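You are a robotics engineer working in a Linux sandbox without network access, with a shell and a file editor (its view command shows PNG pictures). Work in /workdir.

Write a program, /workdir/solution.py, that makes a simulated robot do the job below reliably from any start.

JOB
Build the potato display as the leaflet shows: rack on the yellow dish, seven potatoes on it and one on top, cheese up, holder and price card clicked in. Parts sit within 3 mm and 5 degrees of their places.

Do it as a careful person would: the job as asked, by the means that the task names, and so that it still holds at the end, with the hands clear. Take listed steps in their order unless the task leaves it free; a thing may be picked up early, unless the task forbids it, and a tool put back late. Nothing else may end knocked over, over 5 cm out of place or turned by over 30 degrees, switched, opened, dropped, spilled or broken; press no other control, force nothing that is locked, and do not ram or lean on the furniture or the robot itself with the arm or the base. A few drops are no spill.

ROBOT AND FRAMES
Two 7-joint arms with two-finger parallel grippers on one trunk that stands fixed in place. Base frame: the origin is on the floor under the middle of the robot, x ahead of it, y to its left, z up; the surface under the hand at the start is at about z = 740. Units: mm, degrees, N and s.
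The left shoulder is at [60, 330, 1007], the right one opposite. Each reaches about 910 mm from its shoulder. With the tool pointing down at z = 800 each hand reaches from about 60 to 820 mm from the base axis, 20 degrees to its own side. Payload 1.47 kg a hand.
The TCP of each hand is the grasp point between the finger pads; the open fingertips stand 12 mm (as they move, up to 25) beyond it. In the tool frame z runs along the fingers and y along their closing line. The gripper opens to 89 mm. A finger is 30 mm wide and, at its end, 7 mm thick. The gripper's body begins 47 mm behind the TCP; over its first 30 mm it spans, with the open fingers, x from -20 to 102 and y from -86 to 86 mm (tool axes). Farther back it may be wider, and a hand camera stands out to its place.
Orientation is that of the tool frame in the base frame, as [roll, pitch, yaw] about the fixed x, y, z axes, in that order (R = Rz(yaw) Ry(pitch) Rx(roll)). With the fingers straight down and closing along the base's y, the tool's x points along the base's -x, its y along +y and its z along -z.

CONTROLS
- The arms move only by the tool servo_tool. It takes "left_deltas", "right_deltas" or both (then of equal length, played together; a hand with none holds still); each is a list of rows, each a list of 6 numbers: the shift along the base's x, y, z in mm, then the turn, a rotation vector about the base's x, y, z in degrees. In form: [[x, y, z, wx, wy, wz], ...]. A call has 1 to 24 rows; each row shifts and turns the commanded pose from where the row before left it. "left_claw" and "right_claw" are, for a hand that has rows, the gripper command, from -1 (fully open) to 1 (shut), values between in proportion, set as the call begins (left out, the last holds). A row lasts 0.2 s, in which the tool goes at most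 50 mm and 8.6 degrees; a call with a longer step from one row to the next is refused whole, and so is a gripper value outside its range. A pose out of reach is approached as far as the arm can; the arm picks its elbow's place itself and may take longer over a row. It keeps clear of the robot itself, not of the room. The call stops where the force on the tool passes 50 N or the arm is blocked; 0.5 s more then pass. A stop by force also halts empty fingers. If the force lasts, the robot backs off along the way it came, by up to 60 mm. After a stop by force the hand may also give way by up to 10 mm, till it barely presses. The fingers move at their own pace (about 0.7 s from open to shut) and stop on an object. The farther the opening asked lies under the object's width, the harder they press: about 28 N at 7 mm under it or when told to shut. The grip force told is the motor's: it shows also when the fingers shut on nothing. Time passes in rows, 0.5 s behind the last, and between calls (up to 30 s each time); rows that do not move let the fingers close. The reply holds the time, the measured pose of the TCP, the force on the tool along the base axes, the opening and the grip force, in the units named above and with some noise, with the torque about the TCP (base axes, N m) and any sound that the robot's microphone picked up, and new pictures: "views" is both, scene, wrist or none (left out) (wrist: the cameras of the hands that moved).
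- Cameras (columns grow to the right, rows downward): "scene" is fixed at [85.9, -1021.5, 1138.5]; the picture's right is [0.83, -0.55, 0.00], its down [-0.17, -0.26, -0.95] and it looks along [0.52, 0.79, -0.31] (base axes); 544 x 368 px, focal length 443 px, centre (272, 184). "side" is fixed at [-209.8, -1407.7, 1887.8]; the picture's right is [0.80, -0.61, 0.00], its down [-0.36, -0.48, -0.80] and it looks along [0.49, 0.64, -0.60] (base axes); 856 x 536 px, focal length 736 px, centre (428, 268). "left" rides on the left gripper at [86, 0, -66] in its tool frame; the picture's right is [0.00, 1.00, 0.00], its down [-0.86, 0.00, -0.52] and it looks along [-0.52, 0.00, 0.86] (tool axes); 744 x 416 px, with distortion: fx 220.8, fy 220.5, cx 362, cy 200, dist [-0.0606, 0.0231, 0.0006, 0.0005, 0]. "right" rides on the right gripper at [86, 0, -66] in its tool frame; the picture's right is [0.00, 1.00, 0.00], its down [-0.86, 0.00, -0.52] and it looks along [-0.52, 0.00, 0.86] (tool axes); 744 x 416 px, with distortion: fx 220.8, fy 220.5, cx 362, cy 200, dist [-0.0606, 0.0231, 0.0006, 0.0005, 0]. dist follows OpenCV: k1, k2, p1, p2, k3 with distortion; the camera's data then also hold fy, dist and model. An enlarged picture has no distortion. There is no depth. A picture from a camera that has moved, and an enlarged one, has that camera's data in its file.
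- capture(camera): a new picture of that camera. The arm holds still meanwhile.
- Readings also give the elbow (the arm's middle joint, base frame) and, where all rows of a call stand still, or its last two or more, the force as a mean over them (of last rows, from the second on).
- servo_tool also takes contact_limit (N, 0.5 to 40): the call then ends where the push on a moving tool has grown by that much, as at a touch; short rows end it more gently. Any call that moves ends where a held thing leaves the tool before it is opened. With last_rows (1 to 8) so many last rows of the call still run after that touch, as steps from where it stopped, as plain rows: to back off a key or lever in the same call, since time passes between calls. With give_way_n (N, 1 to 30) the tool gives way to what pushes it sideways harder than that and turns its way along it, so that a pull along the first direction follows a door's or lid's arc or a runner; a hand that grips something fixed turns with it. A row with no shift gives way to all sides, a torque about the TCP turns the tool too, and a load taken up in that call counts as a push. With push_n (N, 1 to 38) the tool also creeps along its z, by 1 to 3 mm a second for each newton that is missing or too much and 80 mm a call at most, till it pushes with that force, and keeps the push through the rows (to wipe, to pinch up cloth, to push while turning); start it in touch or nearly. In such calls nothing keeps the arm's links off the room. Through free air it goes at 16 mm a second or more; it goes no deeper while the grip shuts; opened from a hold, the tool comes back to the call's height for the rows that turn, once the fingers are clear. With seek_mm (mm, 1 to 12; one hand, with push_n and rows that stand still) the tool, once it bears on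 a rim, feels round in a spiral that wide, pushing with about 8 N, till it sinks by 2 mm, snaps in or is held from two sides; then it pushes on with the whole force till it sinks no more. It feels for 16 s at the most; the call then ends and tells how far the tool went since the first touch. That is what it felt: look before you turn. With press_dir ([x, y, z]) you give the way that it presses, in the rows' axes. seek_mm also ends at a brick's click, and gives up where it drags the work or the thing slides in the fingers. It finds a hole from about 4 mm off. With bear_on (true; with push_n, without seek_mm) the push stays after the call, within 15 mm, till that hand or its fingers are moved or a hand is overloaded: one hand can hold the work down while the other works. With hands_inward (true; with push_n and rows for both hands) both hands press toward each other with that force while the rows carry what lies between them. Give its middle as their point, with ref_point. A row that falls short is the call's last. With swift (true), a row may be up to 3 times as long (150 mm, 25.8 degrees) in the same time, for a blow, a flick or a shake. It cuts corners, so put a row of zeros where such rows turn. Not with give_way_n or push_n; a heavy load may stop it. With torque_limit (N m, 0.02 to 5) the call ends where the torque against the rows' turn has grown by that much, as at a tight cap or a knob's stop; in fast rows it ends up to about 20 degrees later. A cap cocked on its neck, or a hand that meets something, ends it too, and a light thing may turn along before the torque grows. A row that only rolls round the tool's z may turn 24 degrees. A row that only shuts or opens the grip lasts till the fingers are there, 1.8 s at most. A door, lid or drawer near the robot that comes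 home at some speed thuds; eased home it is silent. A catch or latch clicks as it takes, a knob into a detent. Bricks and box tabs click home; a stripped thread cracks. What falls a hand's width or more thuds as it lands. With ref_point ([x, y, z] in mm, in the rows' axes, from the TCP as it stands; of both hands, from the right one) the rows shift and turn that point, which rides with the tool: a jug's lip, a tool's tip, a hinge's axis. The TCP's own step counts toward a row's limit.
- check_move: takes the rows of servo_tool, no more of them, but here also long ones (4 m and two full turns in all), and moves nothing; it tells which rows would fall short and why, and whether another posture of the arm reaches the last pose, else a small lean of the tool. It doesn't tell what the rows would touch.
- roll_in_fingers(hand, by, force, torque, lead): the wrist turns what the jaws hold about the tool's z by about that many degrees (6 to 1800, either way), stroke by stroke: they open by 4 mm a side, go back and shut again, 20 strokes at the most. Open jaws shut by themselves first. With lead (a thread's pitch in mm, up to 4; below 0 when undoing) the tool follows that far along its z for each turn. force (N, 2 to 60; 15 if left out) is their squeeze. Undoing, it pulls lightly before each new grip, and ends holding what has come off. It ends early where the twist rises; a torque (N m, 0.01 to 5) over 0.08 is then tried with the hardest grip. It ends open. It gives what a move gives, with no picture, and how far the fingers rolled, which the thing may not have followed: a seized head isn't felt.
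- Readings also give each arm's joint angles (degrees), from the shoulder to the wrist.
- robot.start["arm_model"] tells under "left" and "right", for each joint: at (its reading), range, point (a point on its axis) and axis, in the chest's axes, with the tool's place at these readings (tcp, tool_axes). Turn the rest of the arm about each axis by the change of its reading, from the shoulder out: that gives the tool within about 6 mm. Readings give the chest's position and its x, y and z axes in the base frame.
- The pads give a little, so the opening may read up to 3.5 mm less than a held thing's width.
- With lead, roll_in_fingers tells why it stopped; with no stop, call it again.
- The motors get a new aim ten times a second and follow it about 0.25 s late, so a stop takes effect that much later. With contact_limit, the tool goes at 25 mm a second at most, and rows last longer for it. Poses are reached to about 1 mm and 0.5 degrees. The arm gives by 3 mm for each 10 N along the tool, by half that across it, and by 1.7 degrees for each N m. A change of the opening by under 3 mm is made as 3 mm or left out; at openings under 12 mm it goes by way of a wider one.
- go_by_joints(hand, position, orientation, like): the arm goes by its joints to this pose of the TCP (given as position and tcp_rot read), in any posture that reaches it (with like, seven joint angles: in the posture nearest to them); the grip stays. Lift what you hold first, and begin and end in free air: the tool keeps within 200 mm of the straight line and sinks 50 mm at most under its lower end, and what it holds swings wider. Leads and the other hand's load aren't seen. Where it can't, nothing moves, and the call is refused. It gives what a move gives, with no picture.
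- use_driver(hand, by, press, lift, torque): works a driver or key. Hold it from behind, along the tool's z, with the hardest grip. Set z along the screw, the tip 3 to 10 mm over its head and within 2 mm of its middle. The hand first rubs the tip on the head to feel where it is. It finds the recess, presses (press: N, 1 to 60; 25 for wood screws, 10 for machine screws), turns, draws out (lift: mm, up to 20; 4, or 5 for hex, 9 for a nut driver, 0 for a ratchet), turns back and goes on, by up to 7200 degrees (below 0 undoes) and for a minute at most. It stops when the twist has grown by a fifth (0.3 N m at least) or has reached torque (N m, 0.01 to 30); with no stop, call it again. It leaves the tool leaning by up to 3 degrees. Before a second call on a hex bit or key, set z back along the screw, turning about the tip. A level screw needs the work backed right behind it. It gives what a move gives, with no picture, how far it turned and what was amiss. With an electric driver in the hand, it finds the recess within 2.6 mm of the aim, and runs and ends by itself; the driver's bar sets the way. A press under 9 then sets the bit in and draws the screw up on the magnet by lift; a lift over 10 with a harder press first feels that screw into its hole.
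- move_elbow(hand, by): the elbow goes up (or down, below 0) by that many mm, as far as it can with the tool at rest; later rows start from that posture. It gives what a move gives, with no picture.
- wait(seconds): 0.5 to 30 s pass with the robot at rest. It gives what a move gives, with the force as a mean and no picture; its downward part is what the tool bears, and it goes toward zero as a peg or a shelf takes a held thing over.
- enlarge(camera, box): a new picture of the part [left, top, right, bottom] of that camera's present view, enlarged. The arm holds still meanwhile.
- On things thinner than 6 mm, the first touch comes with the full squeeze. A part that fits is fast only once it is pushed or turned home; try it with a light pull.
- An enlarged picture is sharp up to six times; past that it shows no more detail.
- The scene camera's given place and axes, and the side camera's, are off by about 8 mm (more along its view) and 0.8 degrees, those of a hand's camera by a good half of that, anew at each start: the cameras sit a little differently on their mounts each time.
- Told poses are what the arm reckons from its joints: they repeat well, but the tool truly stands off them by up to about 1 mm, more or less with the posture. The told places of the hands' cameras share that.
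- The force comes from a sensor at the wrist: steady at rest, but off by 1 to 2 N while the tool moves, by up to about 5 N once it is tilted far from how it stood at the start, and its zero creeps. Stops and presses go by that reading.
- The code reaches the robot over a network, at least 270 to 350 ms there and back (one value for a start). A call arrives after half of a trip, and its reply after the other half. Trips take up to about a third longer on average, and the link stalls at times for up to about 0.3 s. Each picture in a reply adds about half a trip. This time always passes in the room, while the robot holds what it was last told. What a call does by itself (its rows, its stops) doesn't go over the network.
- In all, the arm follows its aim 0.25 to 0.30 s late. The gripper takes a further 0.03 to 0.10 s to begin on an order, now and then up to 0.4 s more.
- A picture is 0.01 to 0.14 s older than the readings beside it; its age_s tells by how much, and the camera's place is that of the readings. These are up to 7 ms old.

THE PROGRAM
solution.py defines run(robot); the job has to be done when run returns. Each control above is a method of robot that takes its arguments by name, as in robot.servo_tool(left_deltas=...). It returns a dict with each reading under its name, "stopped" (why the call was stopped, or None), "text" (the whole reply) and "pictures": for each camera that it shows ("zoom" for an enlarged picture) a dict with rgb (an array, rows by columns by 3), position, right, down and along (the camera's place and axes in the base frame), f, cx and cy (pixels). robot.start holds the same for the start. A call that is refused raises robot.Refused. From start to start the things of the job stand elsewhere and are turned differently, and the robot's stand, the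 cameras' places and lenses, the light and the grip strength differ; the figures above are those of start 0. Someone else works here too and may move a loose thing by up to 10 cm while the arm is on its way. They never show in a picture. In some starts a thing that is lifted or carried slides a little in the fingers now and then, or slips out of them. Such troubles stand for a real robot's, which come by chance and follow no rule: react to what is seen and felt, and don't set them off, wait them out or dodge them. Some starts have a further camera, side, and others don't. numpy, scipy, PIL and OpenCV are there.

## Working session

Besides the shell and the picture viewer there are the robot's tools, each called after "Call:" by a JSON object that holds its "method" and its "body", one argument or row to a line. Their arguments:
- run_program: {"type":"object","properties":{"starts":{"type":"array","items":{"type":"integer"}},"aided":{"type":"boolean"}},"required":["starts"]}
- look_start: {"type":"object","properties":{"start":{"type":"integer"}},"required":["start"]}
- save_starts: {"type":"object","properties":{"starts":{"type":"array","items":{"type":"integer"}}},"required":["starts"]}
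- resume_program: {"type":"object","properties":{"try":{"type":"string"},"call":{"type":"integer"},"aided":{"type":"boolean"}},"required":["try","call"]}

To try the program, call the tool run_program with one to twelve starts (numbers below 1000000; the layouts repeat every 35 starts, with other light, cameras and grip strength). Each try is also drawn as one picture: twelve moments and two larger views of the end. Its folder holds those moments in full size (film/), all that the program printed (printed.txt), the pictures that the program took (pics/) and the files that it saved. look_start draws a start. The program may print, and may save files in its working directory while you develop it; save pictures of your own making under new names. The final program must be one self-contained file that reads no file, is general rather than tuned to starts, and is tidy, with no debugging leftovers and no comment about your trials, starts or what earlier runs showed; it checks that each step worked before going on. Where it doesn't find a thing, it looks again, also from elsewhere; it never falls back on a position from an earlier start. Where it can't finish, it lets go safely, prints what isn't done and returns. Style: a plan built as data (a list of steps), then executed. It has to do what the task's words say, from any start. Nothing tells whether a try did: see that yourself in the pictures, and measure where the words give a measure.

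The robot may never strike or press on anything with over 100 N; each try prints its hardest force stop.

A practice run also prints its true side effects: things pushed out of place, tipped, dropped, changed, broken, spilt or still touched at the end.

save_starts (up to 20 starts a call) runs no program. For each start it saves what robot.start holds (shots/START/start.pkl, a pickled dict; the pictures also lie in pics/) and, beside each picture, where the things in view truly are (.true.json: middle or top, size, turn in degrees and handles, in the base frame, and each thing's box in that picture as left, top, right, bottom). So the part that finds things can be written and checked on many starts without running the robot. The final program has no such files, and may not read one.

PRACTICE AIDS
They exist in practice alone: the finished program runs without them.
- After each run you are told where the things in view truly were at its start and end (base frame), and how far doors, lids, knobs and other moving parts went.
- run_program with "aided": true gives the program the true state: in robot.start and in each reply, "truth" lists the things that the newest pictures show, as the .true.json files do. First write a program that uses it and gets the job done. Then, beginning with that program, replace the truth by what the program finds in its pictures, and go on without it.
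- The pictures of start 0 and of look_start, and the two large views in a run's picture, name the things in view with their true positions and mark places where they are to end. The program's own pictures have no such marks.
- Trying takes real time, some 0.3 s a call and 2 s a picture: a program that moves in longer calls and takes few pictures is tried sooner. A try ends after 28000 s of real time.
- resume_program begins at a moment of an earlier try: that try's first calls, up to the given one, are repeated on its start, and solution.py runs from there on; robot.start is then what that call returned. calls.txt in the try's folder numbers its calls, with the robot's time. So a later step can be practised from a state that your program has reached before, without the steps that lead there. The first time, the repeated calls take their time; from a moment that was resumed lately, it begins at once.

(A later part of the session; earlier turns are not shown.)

```bash
cd /workdir/dev; cat p4_sign.py p3_edges.py
```

```text
# ---------------------------------------------------------------- seeing the block, the holder and the card

HOLDER_STAND, CARD_STAND = level(-57.5, 0, -22), level(57.5, 0, -22)
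HOLDER_LYING = frame(turn('x', -88.5)) @ level(0, 0, -123)
CARD_LYING = frame(turn('x', -90)) @ level(0, 0, -35, 180)


def silhouette(box, eye, spacing=4):
    """The outline of a box (lowest and highest corner) as seen from a point; the box lies on the same side all round."""
    box, edges = np.array(box, float), []
    for axis, side in itertools.product(range(3), (0, 1)):
        if (eye[axis] - box[side, axis]) * (2 * side - 1) > 0:
            corners = [np.roll((side, u, v), axis) for u, v in ((0, 0), (1, 0), (1, 1), (0, 1))][::2 * side - 1]
            edges += loop(np.array([box[corner, range(3)] for corner in corners]))
    pairs = [(tuple(a), tuple(b)) for a, b in edges]
    return outline([(a, b) for a, b in pairs if (b, a) not in pairs], spacing)


def hidden(points, box, eye):
    """Which points lie behind a box as seen from a point."""
    with np.errstate(divide='ignore'):
        cuts = (np.array(box, float)[:, None] - eye) / (points[:, :3] - eye)
    enter, leave = cuts.min(0).max(1), cuts.max(0).min(1)
    return (enter < leave) & (enter < 1)


def eye_in(view, pose):
    return apply(inv(pose), view.pose[:3, 3])


def block_model(view, pose):
    return silhouette(BLOCK, eye_in(view, pose), 6)


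def bar_model(view, pose, lowest=0):
    edges = silhouette(BAR, eye_in(view, pose), 2)
    return edges[edges[:, 2] >= lowest]


def tip_model(view, pose):
    edges = silhouette(STEM, eye_in(view, pose), 1)
    return edges[edges[:, 2] < 4]


def holder_model(view, pose, lowest, box=BAR):
    """The bar's outline, and that of the stem above a height, which runs the other way as the stem is the lighter."""
    eye = eye_in(view, pose)
    bar, stem = silhouette(box, eye), silhouette(STEM, eye, 3)
    stem = stem[(stem[:, 2] >= lowest) & (stem[:, 2] < STEM[1][2] - 2) & ~hidden(stem, BAR, eye)]
    return np.r_[bar * (1, 1, 1, -1, -1, -1), stem]


def card_model(view, pose, lowest):
    edges = silhouette(CARD, eye_in(view, pose), 3)
    return edges[edges[:, 2] >= lowest]


def spot_bars(view, image, half, height):
    """Rough poses of oblongs of that half length and width which stand out in an image, likeliest first."""
    image, yaws, scores = table_map(view, image, height - half[1] / 3, 4), range(-174, 1, 6), []
    for yaw in yaws:
        x, y = np.abs(stencil_axes(160, 4, yaw)) - np.reshape(half, (2, 1, 1))
        inner, outer = (x < -5) & (y < -4), (x < 35) & (y < 34) & ((x > 9) | (y > 14))
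        scores.append(np.nan_to_num(stand_out(image, inner, outer), nan=-1))
    return [level(*table_point(row, column, 4), height, yaws[np.argmax(scores, 0)[row, column]])
            for value, row, column in peaks(np.max(scores, 0), 8, 30) if value > 12]


def spot_block(view):
    return spot_bars(view, np.clip(woodiness(view.rgb), 0, 70), BLOCK[1][:2], BLOCK_Z)


def beyond_block(block, points):
    """Level distance of points from the block."""
    return norm(np.maximum(np.abs(apply(inv(block), points)[..., :2]) - BLOCK[1][:2], 0), axis=-1)


def see_block(view, guess):
    guesses = nearby(guess, x=(28, 4), y=(28, 4), yaw=(12, 3))
    return see_outline([(view, block_model(view, guess), woodiness)], guesses, FLAT, gap=3, least=0.4)


def see_standing_holder(view, block):
    guess = block @ HOLDER_STAND
    guesses = nearby(guess, x=(6, 1.5), y=(6, 1.5), yaw=(8, 4))
    return see_outline([(view, holder_model(view, guess, 26), lightness)], guesses, FLAT)


def see_standing_card(view, block):
    """The card as it stands in its slot, square or askew; or None."""
    guess = block @ CARD_STAND
    looks = [(view, card_model(view, guess, 26), lightness)]
    card = see_outline(looks, nearby(guess, x=(6, 1.5), y=(6, 1.5), yaw=(8, 4)), FLAT, least=0.7)
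    if card is None:
        guesses = nearby(guess @ level(0, 0, 50), x=(36, 3), z=(15, 3), pitch=(30, 6))
        card = see_outline(looks, [pose @ level(0, 0, -35) for pose in guesses], ('y',) + UPRIGHT, least=0.7)
    wood, face = (np.median(view.plan(woodiness(view.rgb), plane, (30, 12), 2)) for plane in (
        block @ HOLDER_STAND @ level(0, 0, 22), (guess if card is None else card) @ frame(turn('x', 90), (0, 0, 50))))
    return card if face < wood / 2 else None


# ---------------------------------------------------------------- seeing a fallen holder or card

def spot_holder(view):
    return spot_bars(view, blackness(view.rgb), (48.5, 8), TABLE_Z + 4.5)


def see_lying_holder(view, guess):
    """A level pose at the bar of a holder that lies on the table or on the block; y runs from the tip to the bar."""
    eye, found = view.pose[:3, 3], []
    for rise, yaw in itertools.product((0, 14, 28), (0, 180)):
        start = shifted(guess, *(eye - guess[:3, 3]) * rise / (eye[2] - guess[2, 3])) @ level(0, 0, 0, yaw)
        guesses = [pose @ HOLDER_LYING for pose in nearby(start, x=(15, 3), y=(15, 3), yaw=(12, 3))]
        model = holder_model(view, start @ HOLDER_LYING, 50)
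        holder = see_outline([(view, model[model[:, 2] < 113], lightness), (view, bar_model(view, guesses[0]), blackness)],
                             guesses, AXES, least=0.6)
        found += [] if holder is None else [upright(holder @ inv(HOLDER_LYING))]
    return min(found, key=lambda pose: abs(pose[2, 3] - TABLE_Z - 18), default=None)


def spot_cards(view):
    """Poses of light four-cornered things of the card's size that rest on the table or the block, best fit first."""
    light, fits = cv2.GaussianBlur(lightness(view.rgb), (0, 0), 1), []
    model = np.array([(-45, 35, 0), (45, 35, 0), (45, -35, 0), (-45, -35, 0)], float)
    for rise in (12, 24, 36, 48):
        mask = cv2.morphologyEx((light > np.median(light) + rise).astype(np.uint8), cv2.MORPH_CLOSE, np.ones((5, 5)))
        for hull in map(cv2.convexHull, cv2.findContours(mask, cv2.RETR_LIST, cv2.CHAIN_APPROX_SIMPLE)[0]):
            corners = cv2.approxPolyDP(hull, 0.04 * cv2.arcLength(hull, True), True)
            if len(corners) == 4 and cv2.contourArea(hull) > 200:
                plain = (view.rays(corners) @ view.pose[:3, :3])[:, :2].copy()
                for points in (model, np.roll(model, 1, 0)):
                    _, turns, shifts, errors = cv2.solvePnPGeneric(points, plain, np.eye(3), None, flags=cv2.SOLVEPNP_IPPE)
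                    for spin, shift, error in zip(turns, shifts, errors.ravel()):
                        pose = view.pose @ frame(cv2.Rodrigues(spin)[0], shift.ravel())
                        height = apply(pose, model)[:, 2].min() - TABLE_Z
                        fits.append((error * norm(shift) + 20 * abs(height) / norm(shift), pose))
    return [pose for misfit, pose in sorted(fits, key=lambda fit: fit[0]) if misfit < 4]


def see_lying_card(view, guess):
    """The pose of the middle of a fallen card: z leaves its upper face, and y runs toward its title."""
    for start in [pose for pose in spot_cards(view) if apart(pose, guess) < 90][:4]:
        card = start @ CARD_LYING
        card = see_outline([(view, card_model(view, card, 0), lightness)], [card], AXES, least=0.6)
        if card is not None:
            ends = [card @ inv(CARD_LYING) @ level(0, 0, 0, yaw) for yaw in (0, 180)]
            return min(ends, key=lambda end: view.plan(lightness(view.rgb), end @ level(0, 26, 0), (25, 3), 0.5).mean())
    return None


def see_corner(view):
    """The table's front right corner; x runs along the right edge and y along the front."""
    edges = outline([((0, 160, 0), (0, 0, 0)), ((0, 0, 0), (80, 0, 0))], 4)
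    guesses = nearby(level(CORNER_VIEW[0] - 70, CORNER_VIEW[1] - 90, TABLE_Z), x=(100, 4), y=(130, 4))
    return see_outline([(view, edges, lightness)], guesses, FLAT, gap=3, least=0.6)


# ---------------------------------------------------------------- fitting outlines to pictures

def outline(segments, spacing):
    """Points along straight segments, each with the direction of its segment."""
    rows = []
    for start, end in np.array(segments, float):
        count = max(1, round(norm(end - start) / spacing))
        rows += [[*(start + (end - start) * (k + 0.5) / count), *(end - start) / norm(end - start)] for k in range(count)]
    return np.array(rows)


def loop(corners):
    return list(zip(corners, np.roll(corners, -1, 0)))


def wire_response(profiles):
    """High where a profile crosses something thin, be it lighter or darker than its ground."""
    ground = np.median(profiles, 1, keepdims=True)
    return gaussian_filter1d(norm(profiles - ground, axis=-1), 2.5, axis=1)


def whiteness(rgb):
    return rgb[..., 2]


def lightness(rgb):
    return 100 * np.log(rgb[..., 2] + 20)


def woodiness(rgb):
    return 200 * (rgb[..., 0] - rgb[..., 2]) / (rgb[..., 0] + rgb[..., 2] + 30)


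def greyness(rgb):
    return -woodiness(rgb)


def blackness(rgb):
    return -60 * np.log(np.maximum(rgb.max(-1), 42))


def trace(view, pose, model, response, reach):
    """Looks across each point of a model for its line; returns those that are found, with pixel and normal."""
    points, along = apply(pose, model[:, :3]), model[:, 3:6] @ pose[:3, :3].T
    across = np.cross(points - view.pose[:3, 3], along)
    across /= norm(across, axis=1, keepdims=True)
    step = max(0.25, reach / 16)
    offsets = np.arange(-16, 17) * step
    strip = points[:, None] + offsets[:, None] * across[:, None]
    profiles = np.mean([view.sample(view.rgb, strip + slide * along[:, None]) for slide in (-2, -1, 0, 1, 2)], 0)
    inside = np.isfinite(profiles).all((1, 2))
    strength = response(np.nan_to_num(profiles))
    best = (strength * np.exp(-0.5 * (offsets / reach) ** 2))[:, 1:-1].argmax(1) + 1
    before, peak, after = (strength[np.arange(len(best)), best + k] for k in (-1, 0, 1))
    offset = offsets[best] + step * np.clip((before - after) / np.minimum(2 * (before + after - 2 * peak), -1e-6), -1, 1)
    found = inside & (peak > 5) & (np.abs(offset) < 1.1 * reach)
    pixels = view.project(points + offset[:, None] * across)
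    tangent = view.project(points + offset[:, None] * across + along) - pixels
    normal = tangent[:, ::-1] * (1, -1) / (norm(tangent, axis=1, keepdims=True) + 1e-9)
    size = np.abs(((view.project(points + across) - view.project(points)) * normal).sum(1)) + 1e-9
    return model[found, :3], pixels[found], (normal / size[:, None])[found], inside.sum()


def fit_outline(looks, pose, reaches, free):
    """Fits a pose to looks (a view, a model and a response each); returns it with the share of the models that agrees."""
    free, share = [AXES.index(axis) for axis in free], 0
    for reach in reaches:
        traces = [(view, *trace(view, pose, model, response, reach)) for view, model, response in looks]

        def moved(change):
            values = np.zeros(6)
            values[free] = change
            return pose @ twist(values)

        def misfit(change):
            trial = moved(change)
            return np.concatenate([((view.project(apply(trial, points)) - pixels) * normal).sum(1)
                                   for view, points, pixels, normal, _ in traces] + [change * 0.05])

        fit = least_squares(misfit, np.zeros(len(free)), loss='cauchy', f_scale=reach / 4, max_nfev=12)
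        pose = moved(fit.x)
        share = (np.abs(fit.fun[:-len(free)]) < 0.7).sum() / max(20, sum(t[-1] for t in traces))
    return pose, share


def drop_of(quality):
    return lambda profiles: -4 * gaussian_filter1d(quality(profiles), 1.5, axis=1, order=1)


def see_outline(looks, guesses, free, gap=2, least=0.5):
    """The pose near one of the guesses at which each look's quality drops across its model's outline, or None."""
    score = 0
    for view, model, quality in looks:
        points = np.array([apply(guess, model[:, :3]) for guess in guesses])
        across = np.cross(points - view.pose[:3, 3], np.array([model[:, 3:] @ guess[:3, :3].T for guess in guesses]))
        across *= gap / norm(across, axis=-1, keepdims=True)
        image = cv2.GaussianBlur(quality(view.rgb), (0, 0), max(0.6, 0.5 * gap * view.scale(points[0].mean(0))))
        score += np.nansum(np.clip(view.sample(image, points - across) - view.sample(image, points + across), -25, 25), 1)
    looks = [(view, model, drop_of(quality)) for view, model, quality in looks]
    start = guesses[score.argmax()]
    pose, share = fit_outline(looks, start, (2 * gap, max(gap, 2), 2, 2), free)
    return pose if share > least and apart(pose, start) < 6 * gap else None


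def nearby(pose, **ranges):
    """Poses round one, in steps along or about its own axes; each range is a span and a step."""
    steps = [np.arange(-span, span + 1e-6, step) for span, step in (ranges.get(axis, (0, 1)) for axis in AXES)]
    return [pose @ twist(values) for values in itertools.product(*steps)]


def peaks(score, count, gap):
    """The highest cells of a map, no two closer than the gap."""
    score, found = np.nan_to_num(score, nan=-np.inf), []
    rows, columns = np.indices(score.shape)
    for _ in range(count):
        row, column = np.unravel_index(score.argmax(), score.shape)
        found.append((score[row, column], row, column))
        score[np.hypot(rows - row, columns - column) < gap] = -np.inf
    return found


def stand_out(image, inner, outer):
    """How far an image's mean under one stencil exceeds its mean under another, for each place."""
    known = np.isfinite(image).astype(np.float32)
    means = []
    for stencil in (inner, outer):
        stencil = stencil.astype(np.float32) / stencil.sum()
        total, cover = (cv2.filter2D(layer, -1, stencil, borderType=cv2.BORDER_CONSTANT)
                        for layer in (np.nan_to_num(image), known))
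        means.append(np.where(cover > 0.5, total / np.maximum(cover, 0.5), np.nan))
    return means[0] - means[1]


def stencil_axes(radius, step, yaw=0):
    x, y = np.mgrid[-(radius // step):radius // step + 1, -(radius // step):radius // step + 1] * step
    cos, sin = np.cos(np.radians(yaw)), np.sin(np.radians(yaw))
    return x * cos + y * sin, y * cos - x * sin


def table_map(view, image, height, step):
    """An image redrawn on a level plane over the work table."""
    return view.plan(image, level(*TABLE_MIDDLE, height), TABLE_HALF, step)


def table_point(row, column, step):
    return np.array(TABLE_MIDDLE) - TABLE_HALF + step * np.array([row, column])
```

```bash
cd /workdir/dev; cat p5_hand.py p5_moves.py
```

```text
# ---------------------------------------------------------------- the hands

class Trouble(Exception):
    """Something did not go as it should."""


def need(value, complaint):
    """Passes a result on, unless it is missing or false."""
    if value is None or value is False or value is np.False_:
        raise Trouble(complaint)
    return value


def tool(point, facing, tilt=0):
    """A tool pose: its camera's side faces that way, and its fingers lean that way from straight down."""
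    return frame(turn('z', facing) @ turn('y', -tilt) @ np.diag([1.0, -1.0, -1.0]), point)


def facing_of(pose):
    return np.degrees(np.arctan2(pose[0, 1], -pose[1, 1]))


class Hand:
    """One arm with its gripper, its camera and what it holds."""

    def __init__(self, robot, name):
        self.robot, self.name, self.reply = robot, name, robot.start
        self.aim = self.pose
        model = robot.start['arm_model'][name]
        self.shoulder_sense = np.sign(model['axis'][0][2])
        self.wrist_sense = np.sign(np.dot(model['axis'][6], model['tool_axes'][2]))
        self.shoulder = np.array(SHOULDERS[name], float)
        self.lens = View(robot.start['pictures'][name])
        self.camera = inv(self.pose) @ self.lens.told
        self.mount = np.eye(4)
        self.load = self.source = self.load_width = None

    def read(self, key):
        return self.reply[self.name + '_' + key]

    @property
    def pose(self):
        return frame(Rotation.from_euler('xyz', self.read('tcp_rot'), degrees=True).as_matrix(), self.read('position'))

    @property
    def holds(self):
        return self.load is not None and self.read('width') > 0.85 * self.load_width - 0.6

    @property
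    def twist(self):
        """How far the upper arm is turned about its length."""
        return abs(self.read('joint angles')[2])

    def bearing(self, pose):
        x, y = pose[:2, 3] - self.shoulder[:2]
        return np.degrees(np.arctan2(y, x))

    def wrist_turn(self, pose):
        return abs(wrap(self.bearing(pose) - facing_of(pose)))

    def stretch(self, pose):
        """How far the wrist joint is from the shoulder at a tool pose."""
        offset = apply(inv(pose), self.shoulder) + (0, 0, WRIST[1])
        return np.hypot(offset[2], norm(offset[:2]) - WRIST[0])

    def clearance(self, pose, balls):
        """How far the hand and its wrist stay from some balls (rows of x, y, z and radius) at a tool pose."""
        toward = apply(inv(pose), self.shoulder)[:2]
        body = np.array(HAND_BALLS + [(*(WRIST[0] * toward / norm(toward)), -WRIST[1], 65)])
        return (norm(apply(pose, body[:, :3])[:, None] - balls[:, :3], axis=-1) - body[:, 3:] - balls[:, 3]).min()

    def easiest(self, poses, ease=EASY_REACH):
        """The first pose that is reached with ease, else the one that stretches the arm least."""
        return min(poses, key=lambda pose: max(ease, self.stretch(pose)))

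    def send(self, rows, width=None, **options):
        if width is not None:
            options[self.name + '_claw'] = float(np.clip(1 - 2 * width / OPEN, -1, 1))
        self.reply = self.robot.servo_tool(**{self.name + '_deltas': np.array(rows, float).tolist()}, **options)
        if self.reply['stopped']:
            self.aim = self.pose
        return not self.reply['stopped']

    def path(self, goal, step, spin, pivot):
        """Poses from the present aim to the goal: the pivot goes straight, the wrist the way that its range allows."""
        swing = wrap(facing_of(goal) - facing_of(self.aim))
        wrist = self.wrist_sense * self.read('joint angles')[6] + wrap(self.bearing(goal) - self.bearing(self.aim))
        if abs(wrist - swing) > 165 and abs(swing) > 20:
            swing = min(swing, swing - np.sign(swing) * 360, key=lambda s: abs(wrist - s))
        axes = self.aim[:3, :3]
        lean = Rotation.from_matrix(turn('z', -swing) @ goal[:3, :3] @ axes.T).as_rotvec(degrees=True)
        start, end = apply(self.aim, pivot), apply(goal, pivot)
        count = int(np.ceil(max(1, norm(end - start) / step, (abs(swing) + norm(lean)) / spin)))
        return [frame(turn('z', swing * part) @ Rotation.from_rotvec(lean * part, degrees=True).as_matrix() @ axes,
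                      start + (end - start) * part) @ frame(origin=-np.array(pivot, float))
                for part in np.linspace(0, 1, count + 1)[1:]]

    def follow(self, poses, **options):
        """Goes through poses, a row for each; False where the arm was stopped."""
        rows = [[*(b[:3, 3] - a[:3, 3]), *Rotation.from_matrix(b[:3, :3] @ a[:3, :3].T).as_rotvec(degrees=True)]
                for a, b in zip([self.aim] + poses, poses)]
        if not all(self.send(rows[k:k + 24], **options) for k in range(0, len(rows), 24)):
            return False
        self.aim = poses[-1]
        return True

    def push(self, goal, step, force, **options):
        """Goes slowly toward a pose; False where it met that much resistance first."""
        return self.follow(self.path(goal, step, 2, (0, 0, 0)), contact_limit=force, **options)

    def go(self, goal, step=40, spin=8, pivot=(0, 0, 0), **options):
        """Goes straight to a pose in free air."""
        for _ in range(3):
            need(self.follow(self.path(goal, step, spin, pivot), **options), f'the {self.name} hand was stopped')
            for _ in range(2):
                if norm(self.pose[:3, 3] - goal[:3, 3]) < 5 and angle_between(self.pose, goal) < 3:
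                    return
                need(norm(self.read('contact_force')) < 15, f'the {self.name} hand has met something')
                self.pause()
            self.aim = self.pose
        raise Trouble(f'the {self.name} hand cannot get to where it should')

    def under(self, pose, height):
        """A pose raised to a height, or as far toward it as the arm reaches."""
        raised = [shifted(pose, z=rise) for rise in np.arange(height - pose[2, 3], 0, -10)]
        return self.easiest(raised + [pose], REACH)

    def rise(self, height, **options):
        if self.aim[2, 3] < height - 2:
            self.go(self.under(self.aim, height), **options)

    def drawn_in(self, pose, way):
        """A pose brought that much nearer to the shoulder."""
        return shifted(pose, *turn('z', self.bearing(pose)) @ (-way, 0, 0))

    def travel(self, goal, height, **options):
        """Goes up to a height, across, and down to the goal; nearer the shoulder where the straight way is out of reach."""
        self.rise(height, step=25)
        over = self.under(goal, height)
        excess = max(map(self.stretch, self.path(over, 40, 8, (0, 0, 0)))) - REACH - 12
        for pose in [self.drawn_in(self.aim, excess + 5), self.drawn_in(over, excess + 5), over] if excess > 0 else [over]:
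            self.go(pose, **options)
        if self.aim[2, 3] > goal[2, 3]:
            self.go(goal, step=25)

    def withdraw(self, height):
        """Draws back along the fingers and up to a height, coming in toward the shoulder where reach asks for it."""
        back = self.aim @ level(0, 0, -30 if self.aim[2, 3] < height else 0)
        for pose in (back, shifted(back, z=max(0, height - back[2, 3]))):
            self.go(self.easiest([self.drawn_in(pose, way) for way in range(0, 150, 5)], REACH), step=15)

    def settle(self, goal):
        """Goes to a pose close by and takes out what the arm is off."""
        for _ in range(3):
            self.go(goal, step=10, spin=2)
            self.pause()
            if norm(self.pose[:3, 3] - goal[:3, 3]) < 0.4 and angle_between(self.pose, goal) < 0.25:
                break
            self.aim = self.pose

    def straighten(self):
        """Brings the elbow back over the line from shoulder to hand, the tool staying where it is."""
        bearing = self.bearing(self.aim)
        like = [self.shoulder_sense * bearing, -20, 0, 125, 0, 70, self.wrist_sense * wrap(bearing - facing_of(self.aim))]
        with contextlib.suppress(self.robot.Refused):
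            self.reply = self.robot.go_by_joints(hand=self.name, position=list(self.read('position')),
                                                 orientation=list(self.read('tcp_rot')), like=[float(q) for q in like])
            self.aim = self.pose

    def pause(self):
        self.send([[0] * 6])

    def take(self, thing, least, most, name):
        """Shuts the fingers on a thing whose width lies between two bounds."""
        self.send([[0] * 6] * 2, width=max(0, least - 8))
        need(least < self.read('width') < most, f'the fingers did not close on the {name}')
        self.load, self.source, self.load_width = inv(self.pose) @ thing, thing, self.read('width')
        self.load[1, 3] = (inv(self.aim) @ thing)[1, 3]

    def let_go(self, width):
        self.send([[0] * 6] * 2, width=width)
        self.load = None

    def carrying_to(self, pose):
        """The tool pose that puts what is held at a pose."""
        return pose @ inv(self.load)

    def slid(self, shift, pitch):
        """Poses that what is held may have slid to between the pads; each range is a span and a step."""
        return [pose @ self.load for pose in nearby(self.pose, x=shift, z=shift, pitch=pitch)]

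    def seen_holding(self, pose, name):
        self.load = inv(self.pose) @ need(pose, f'the {name} is not seen in the fingers')

    def eye_at(self, point, facing, tilt):
        """The tool pose that puts the camera at a point."""
        pose = tool((0, 0, 0), facing, tilt)
        return shifted(pose, *(np.array(point) - (pose @ self.camera)[:3, 3]))

    def eye_on(self, point, distance, facing, tilt):
        """The tool pose from which the camera looks at a point."""
        along = (tool((0, 0, 0), facing, tilt) @ self.camera)[:3, 2]
        return self.eye_at(np.array(point) - distance * along, facing, tilt)

    def eye_over(self, point, height):
        """A tool pose from which the camera sees a point from that far above, clear of the fingers."""
        return self.easiest([self.eye_at(point + (height * np.tan(np.radians(17 - tilt)), 0, height), 0, tilt)
                             for tilt in (0, 10, 20, 30)])

    def picture(self):
        self.pause()
        return View(self.robot.capture(camera=self.name)['pictures'][self.name], self.mount)

    def close_up(self, point, half):
        """An enlarged picture of what lies within that many millimetres of a point."""
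        self.pause()
        camera = self.pose @ self.camera @ self.mount
        corners = np.array(point) + half * np.r_[np.eye(3)[:2], -np.eye(3)[:2]] @ camera[:3, :3].T
        pixels = self.lens.project(corners, camera)
        size = np.array(self.lens.rgb.shape[1::-1])
        low = np.clip(pixels.min(0), 0, size - 60)
        high = np.clip(pixels.max(0), low + 60, size)
        box = [int(value) for value in (*low, *high)]
        return View(self.robot.enlarge(camera=self.name, box=box)['pictures']['zoom'], self.mount)


# ---------------------------------------------------------------- grips and ways of sliding things

RACK_SEAT, HOLDER_SEAT, CARD_SEAT = level(0, 0, 4), level(0, 107.5, 0), level(0, 0, 119)
BLOCK_ENDS = [(x, y, 0) for x in (-115, 115) for y in (-22, 22)]
BLOCK_AND_HAND = outline(loop([(-115, 22, 0), (115, 22, 0), (115, -22, 0), (86, -80, 0), (-86, -80, 0), (-115, -22, 0)]), 25)
Grip = collections.namedtuple('Grip', 'hand spin tilt width')
PARKING = {'left': tool((400, 400, 1080), 0, 10), 'right': tool((440, -420, 1080), 0, 10)}


def tab_grip(rack, tab, side):
    return rack @ tool((tab * RACK_HALF, 0, 30), side * 90)


def stands(potato):
    return tilt_of(potato) < 30


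def stance(potato):
    """A level pose at a potato's grip point; x runs along the potato or, if it has fallen, the way its cheese looks."""
    heading = yaw_of(potato) if stands(potato) else np.degrees(np.arctan2(potato[1, 2], potato[0, 2]))
    return level(*apply(potato, POTATO_GRIP), heading)


def potato_grips(potato, left, right):
    """Ways to take a potato, the best first: hand, turn from the potato's stance, tilt and opening."""
    if stands(potato):
        ways = [(hand, spins, tilt, width) for spins, width in (((0, 180), 65), ((90, 270), 82), ((45, 135, 225, 315), 80))
                for hand, tilt in ((right, 0), (left, 0), (left, 20), (right, 20), (left, 35))]
    else:
        holds = [(0, -10), (0, 10), (180, 0), (180, 25)] if tilt_of(potato) < 120 else [(0, -20)]
        ways = [(hand, (spin,), tilt, 86) for spin, tilt in holds for hand in (right, left)]
    for hand, spins, tilt, width in ways:
        for spin in sorted(spins, key=lambda spin: hand.wrist_turn(stance(potato) @ tool((0, 0, 0), spin))):
            yield Grip(hand, spin, tilt, width)


def clear_of(potatoes, points):
    """Whether all points lie a little outside the outlines of those potatoes that reach up to them."""
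    return all(norm(apply(inv(stance(potato)), points)[:, :2] / POTATO_HALF, axis=1).min() > 1.12
               for potato in potatoes if potato[2, 3] > points[:, 2].min() - 20)


def stem_grip(holder, tilt):
    return upright(holder) @ tool((0, -8, 86), 90, tilt)


def card_grip(card, tilt):
    return upright(card) @ tool((0, 0, 73), 180, tilt)


def card_seat(rack):
    return rack @ HOLDER_SEAT @ CARD_SEAT


def arc(start, end, stride):
    """Level poses after the start up to the end, every step like the one before, as a pushed thing goes."""
    gap = inv(start) @ end
    count = int(np.ceil(max(1, norm(gap[:2, 3]) / stride, abs(yaw_of(gap)) / 4)))
    spin = yaw_of(gap) / count
    shift = np.linalg.solve(sum(turn('z', spin * k) for k in range(count)), (*gap[:2, 3], 0))
    return [start @ np.linalg.matrix_power(level(*shift, spin), k + 1) for k in range(count)]


def plan_draw(block, in_reach, room_at):
    """Where to draw the block to, on a short arc along which there is much room."""
    plans = []
    for slip, spin in itertools.product(np.linspace(-0.3, 0.3, 7), np.linspace(-3.5, 3.5, 15)):
        pose, room = block, 45
        for count in range(45):
            if in_reach(pose):
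                plans.append((10 * count + 200 * abs(slip) + abs(spin) * count - 8 * room, pose))
                break
            pose = pose @ level(10 * slip, -10, 0, spin)
            room = min(room, room_at(pose))
            if room < 0:
                break
    return min(plans, key=lambda plan: plan[0])[1] if plans else None


def plan_shove(hand, thing, home, fingertips, tilts):
    """Tool poses that push a thing away from the robot to its home, leaning no more than the arm's reach asks."""
    poses = [thing @ level(0, -14, 0), thing] + arc(thing, home, 6)
    first, last = (min(tilts, key=lambda tilt: max(REACH - 15, hand.stretch(pose @ tool(fingertips, 90, tilt))))
                   for pose in (poses[0], home))
    return [pose @ tool(fingertips, 90, tilt) for pose, tilt in zip(poses, np.linspace(first, max(first, last), len(poses)))]
```

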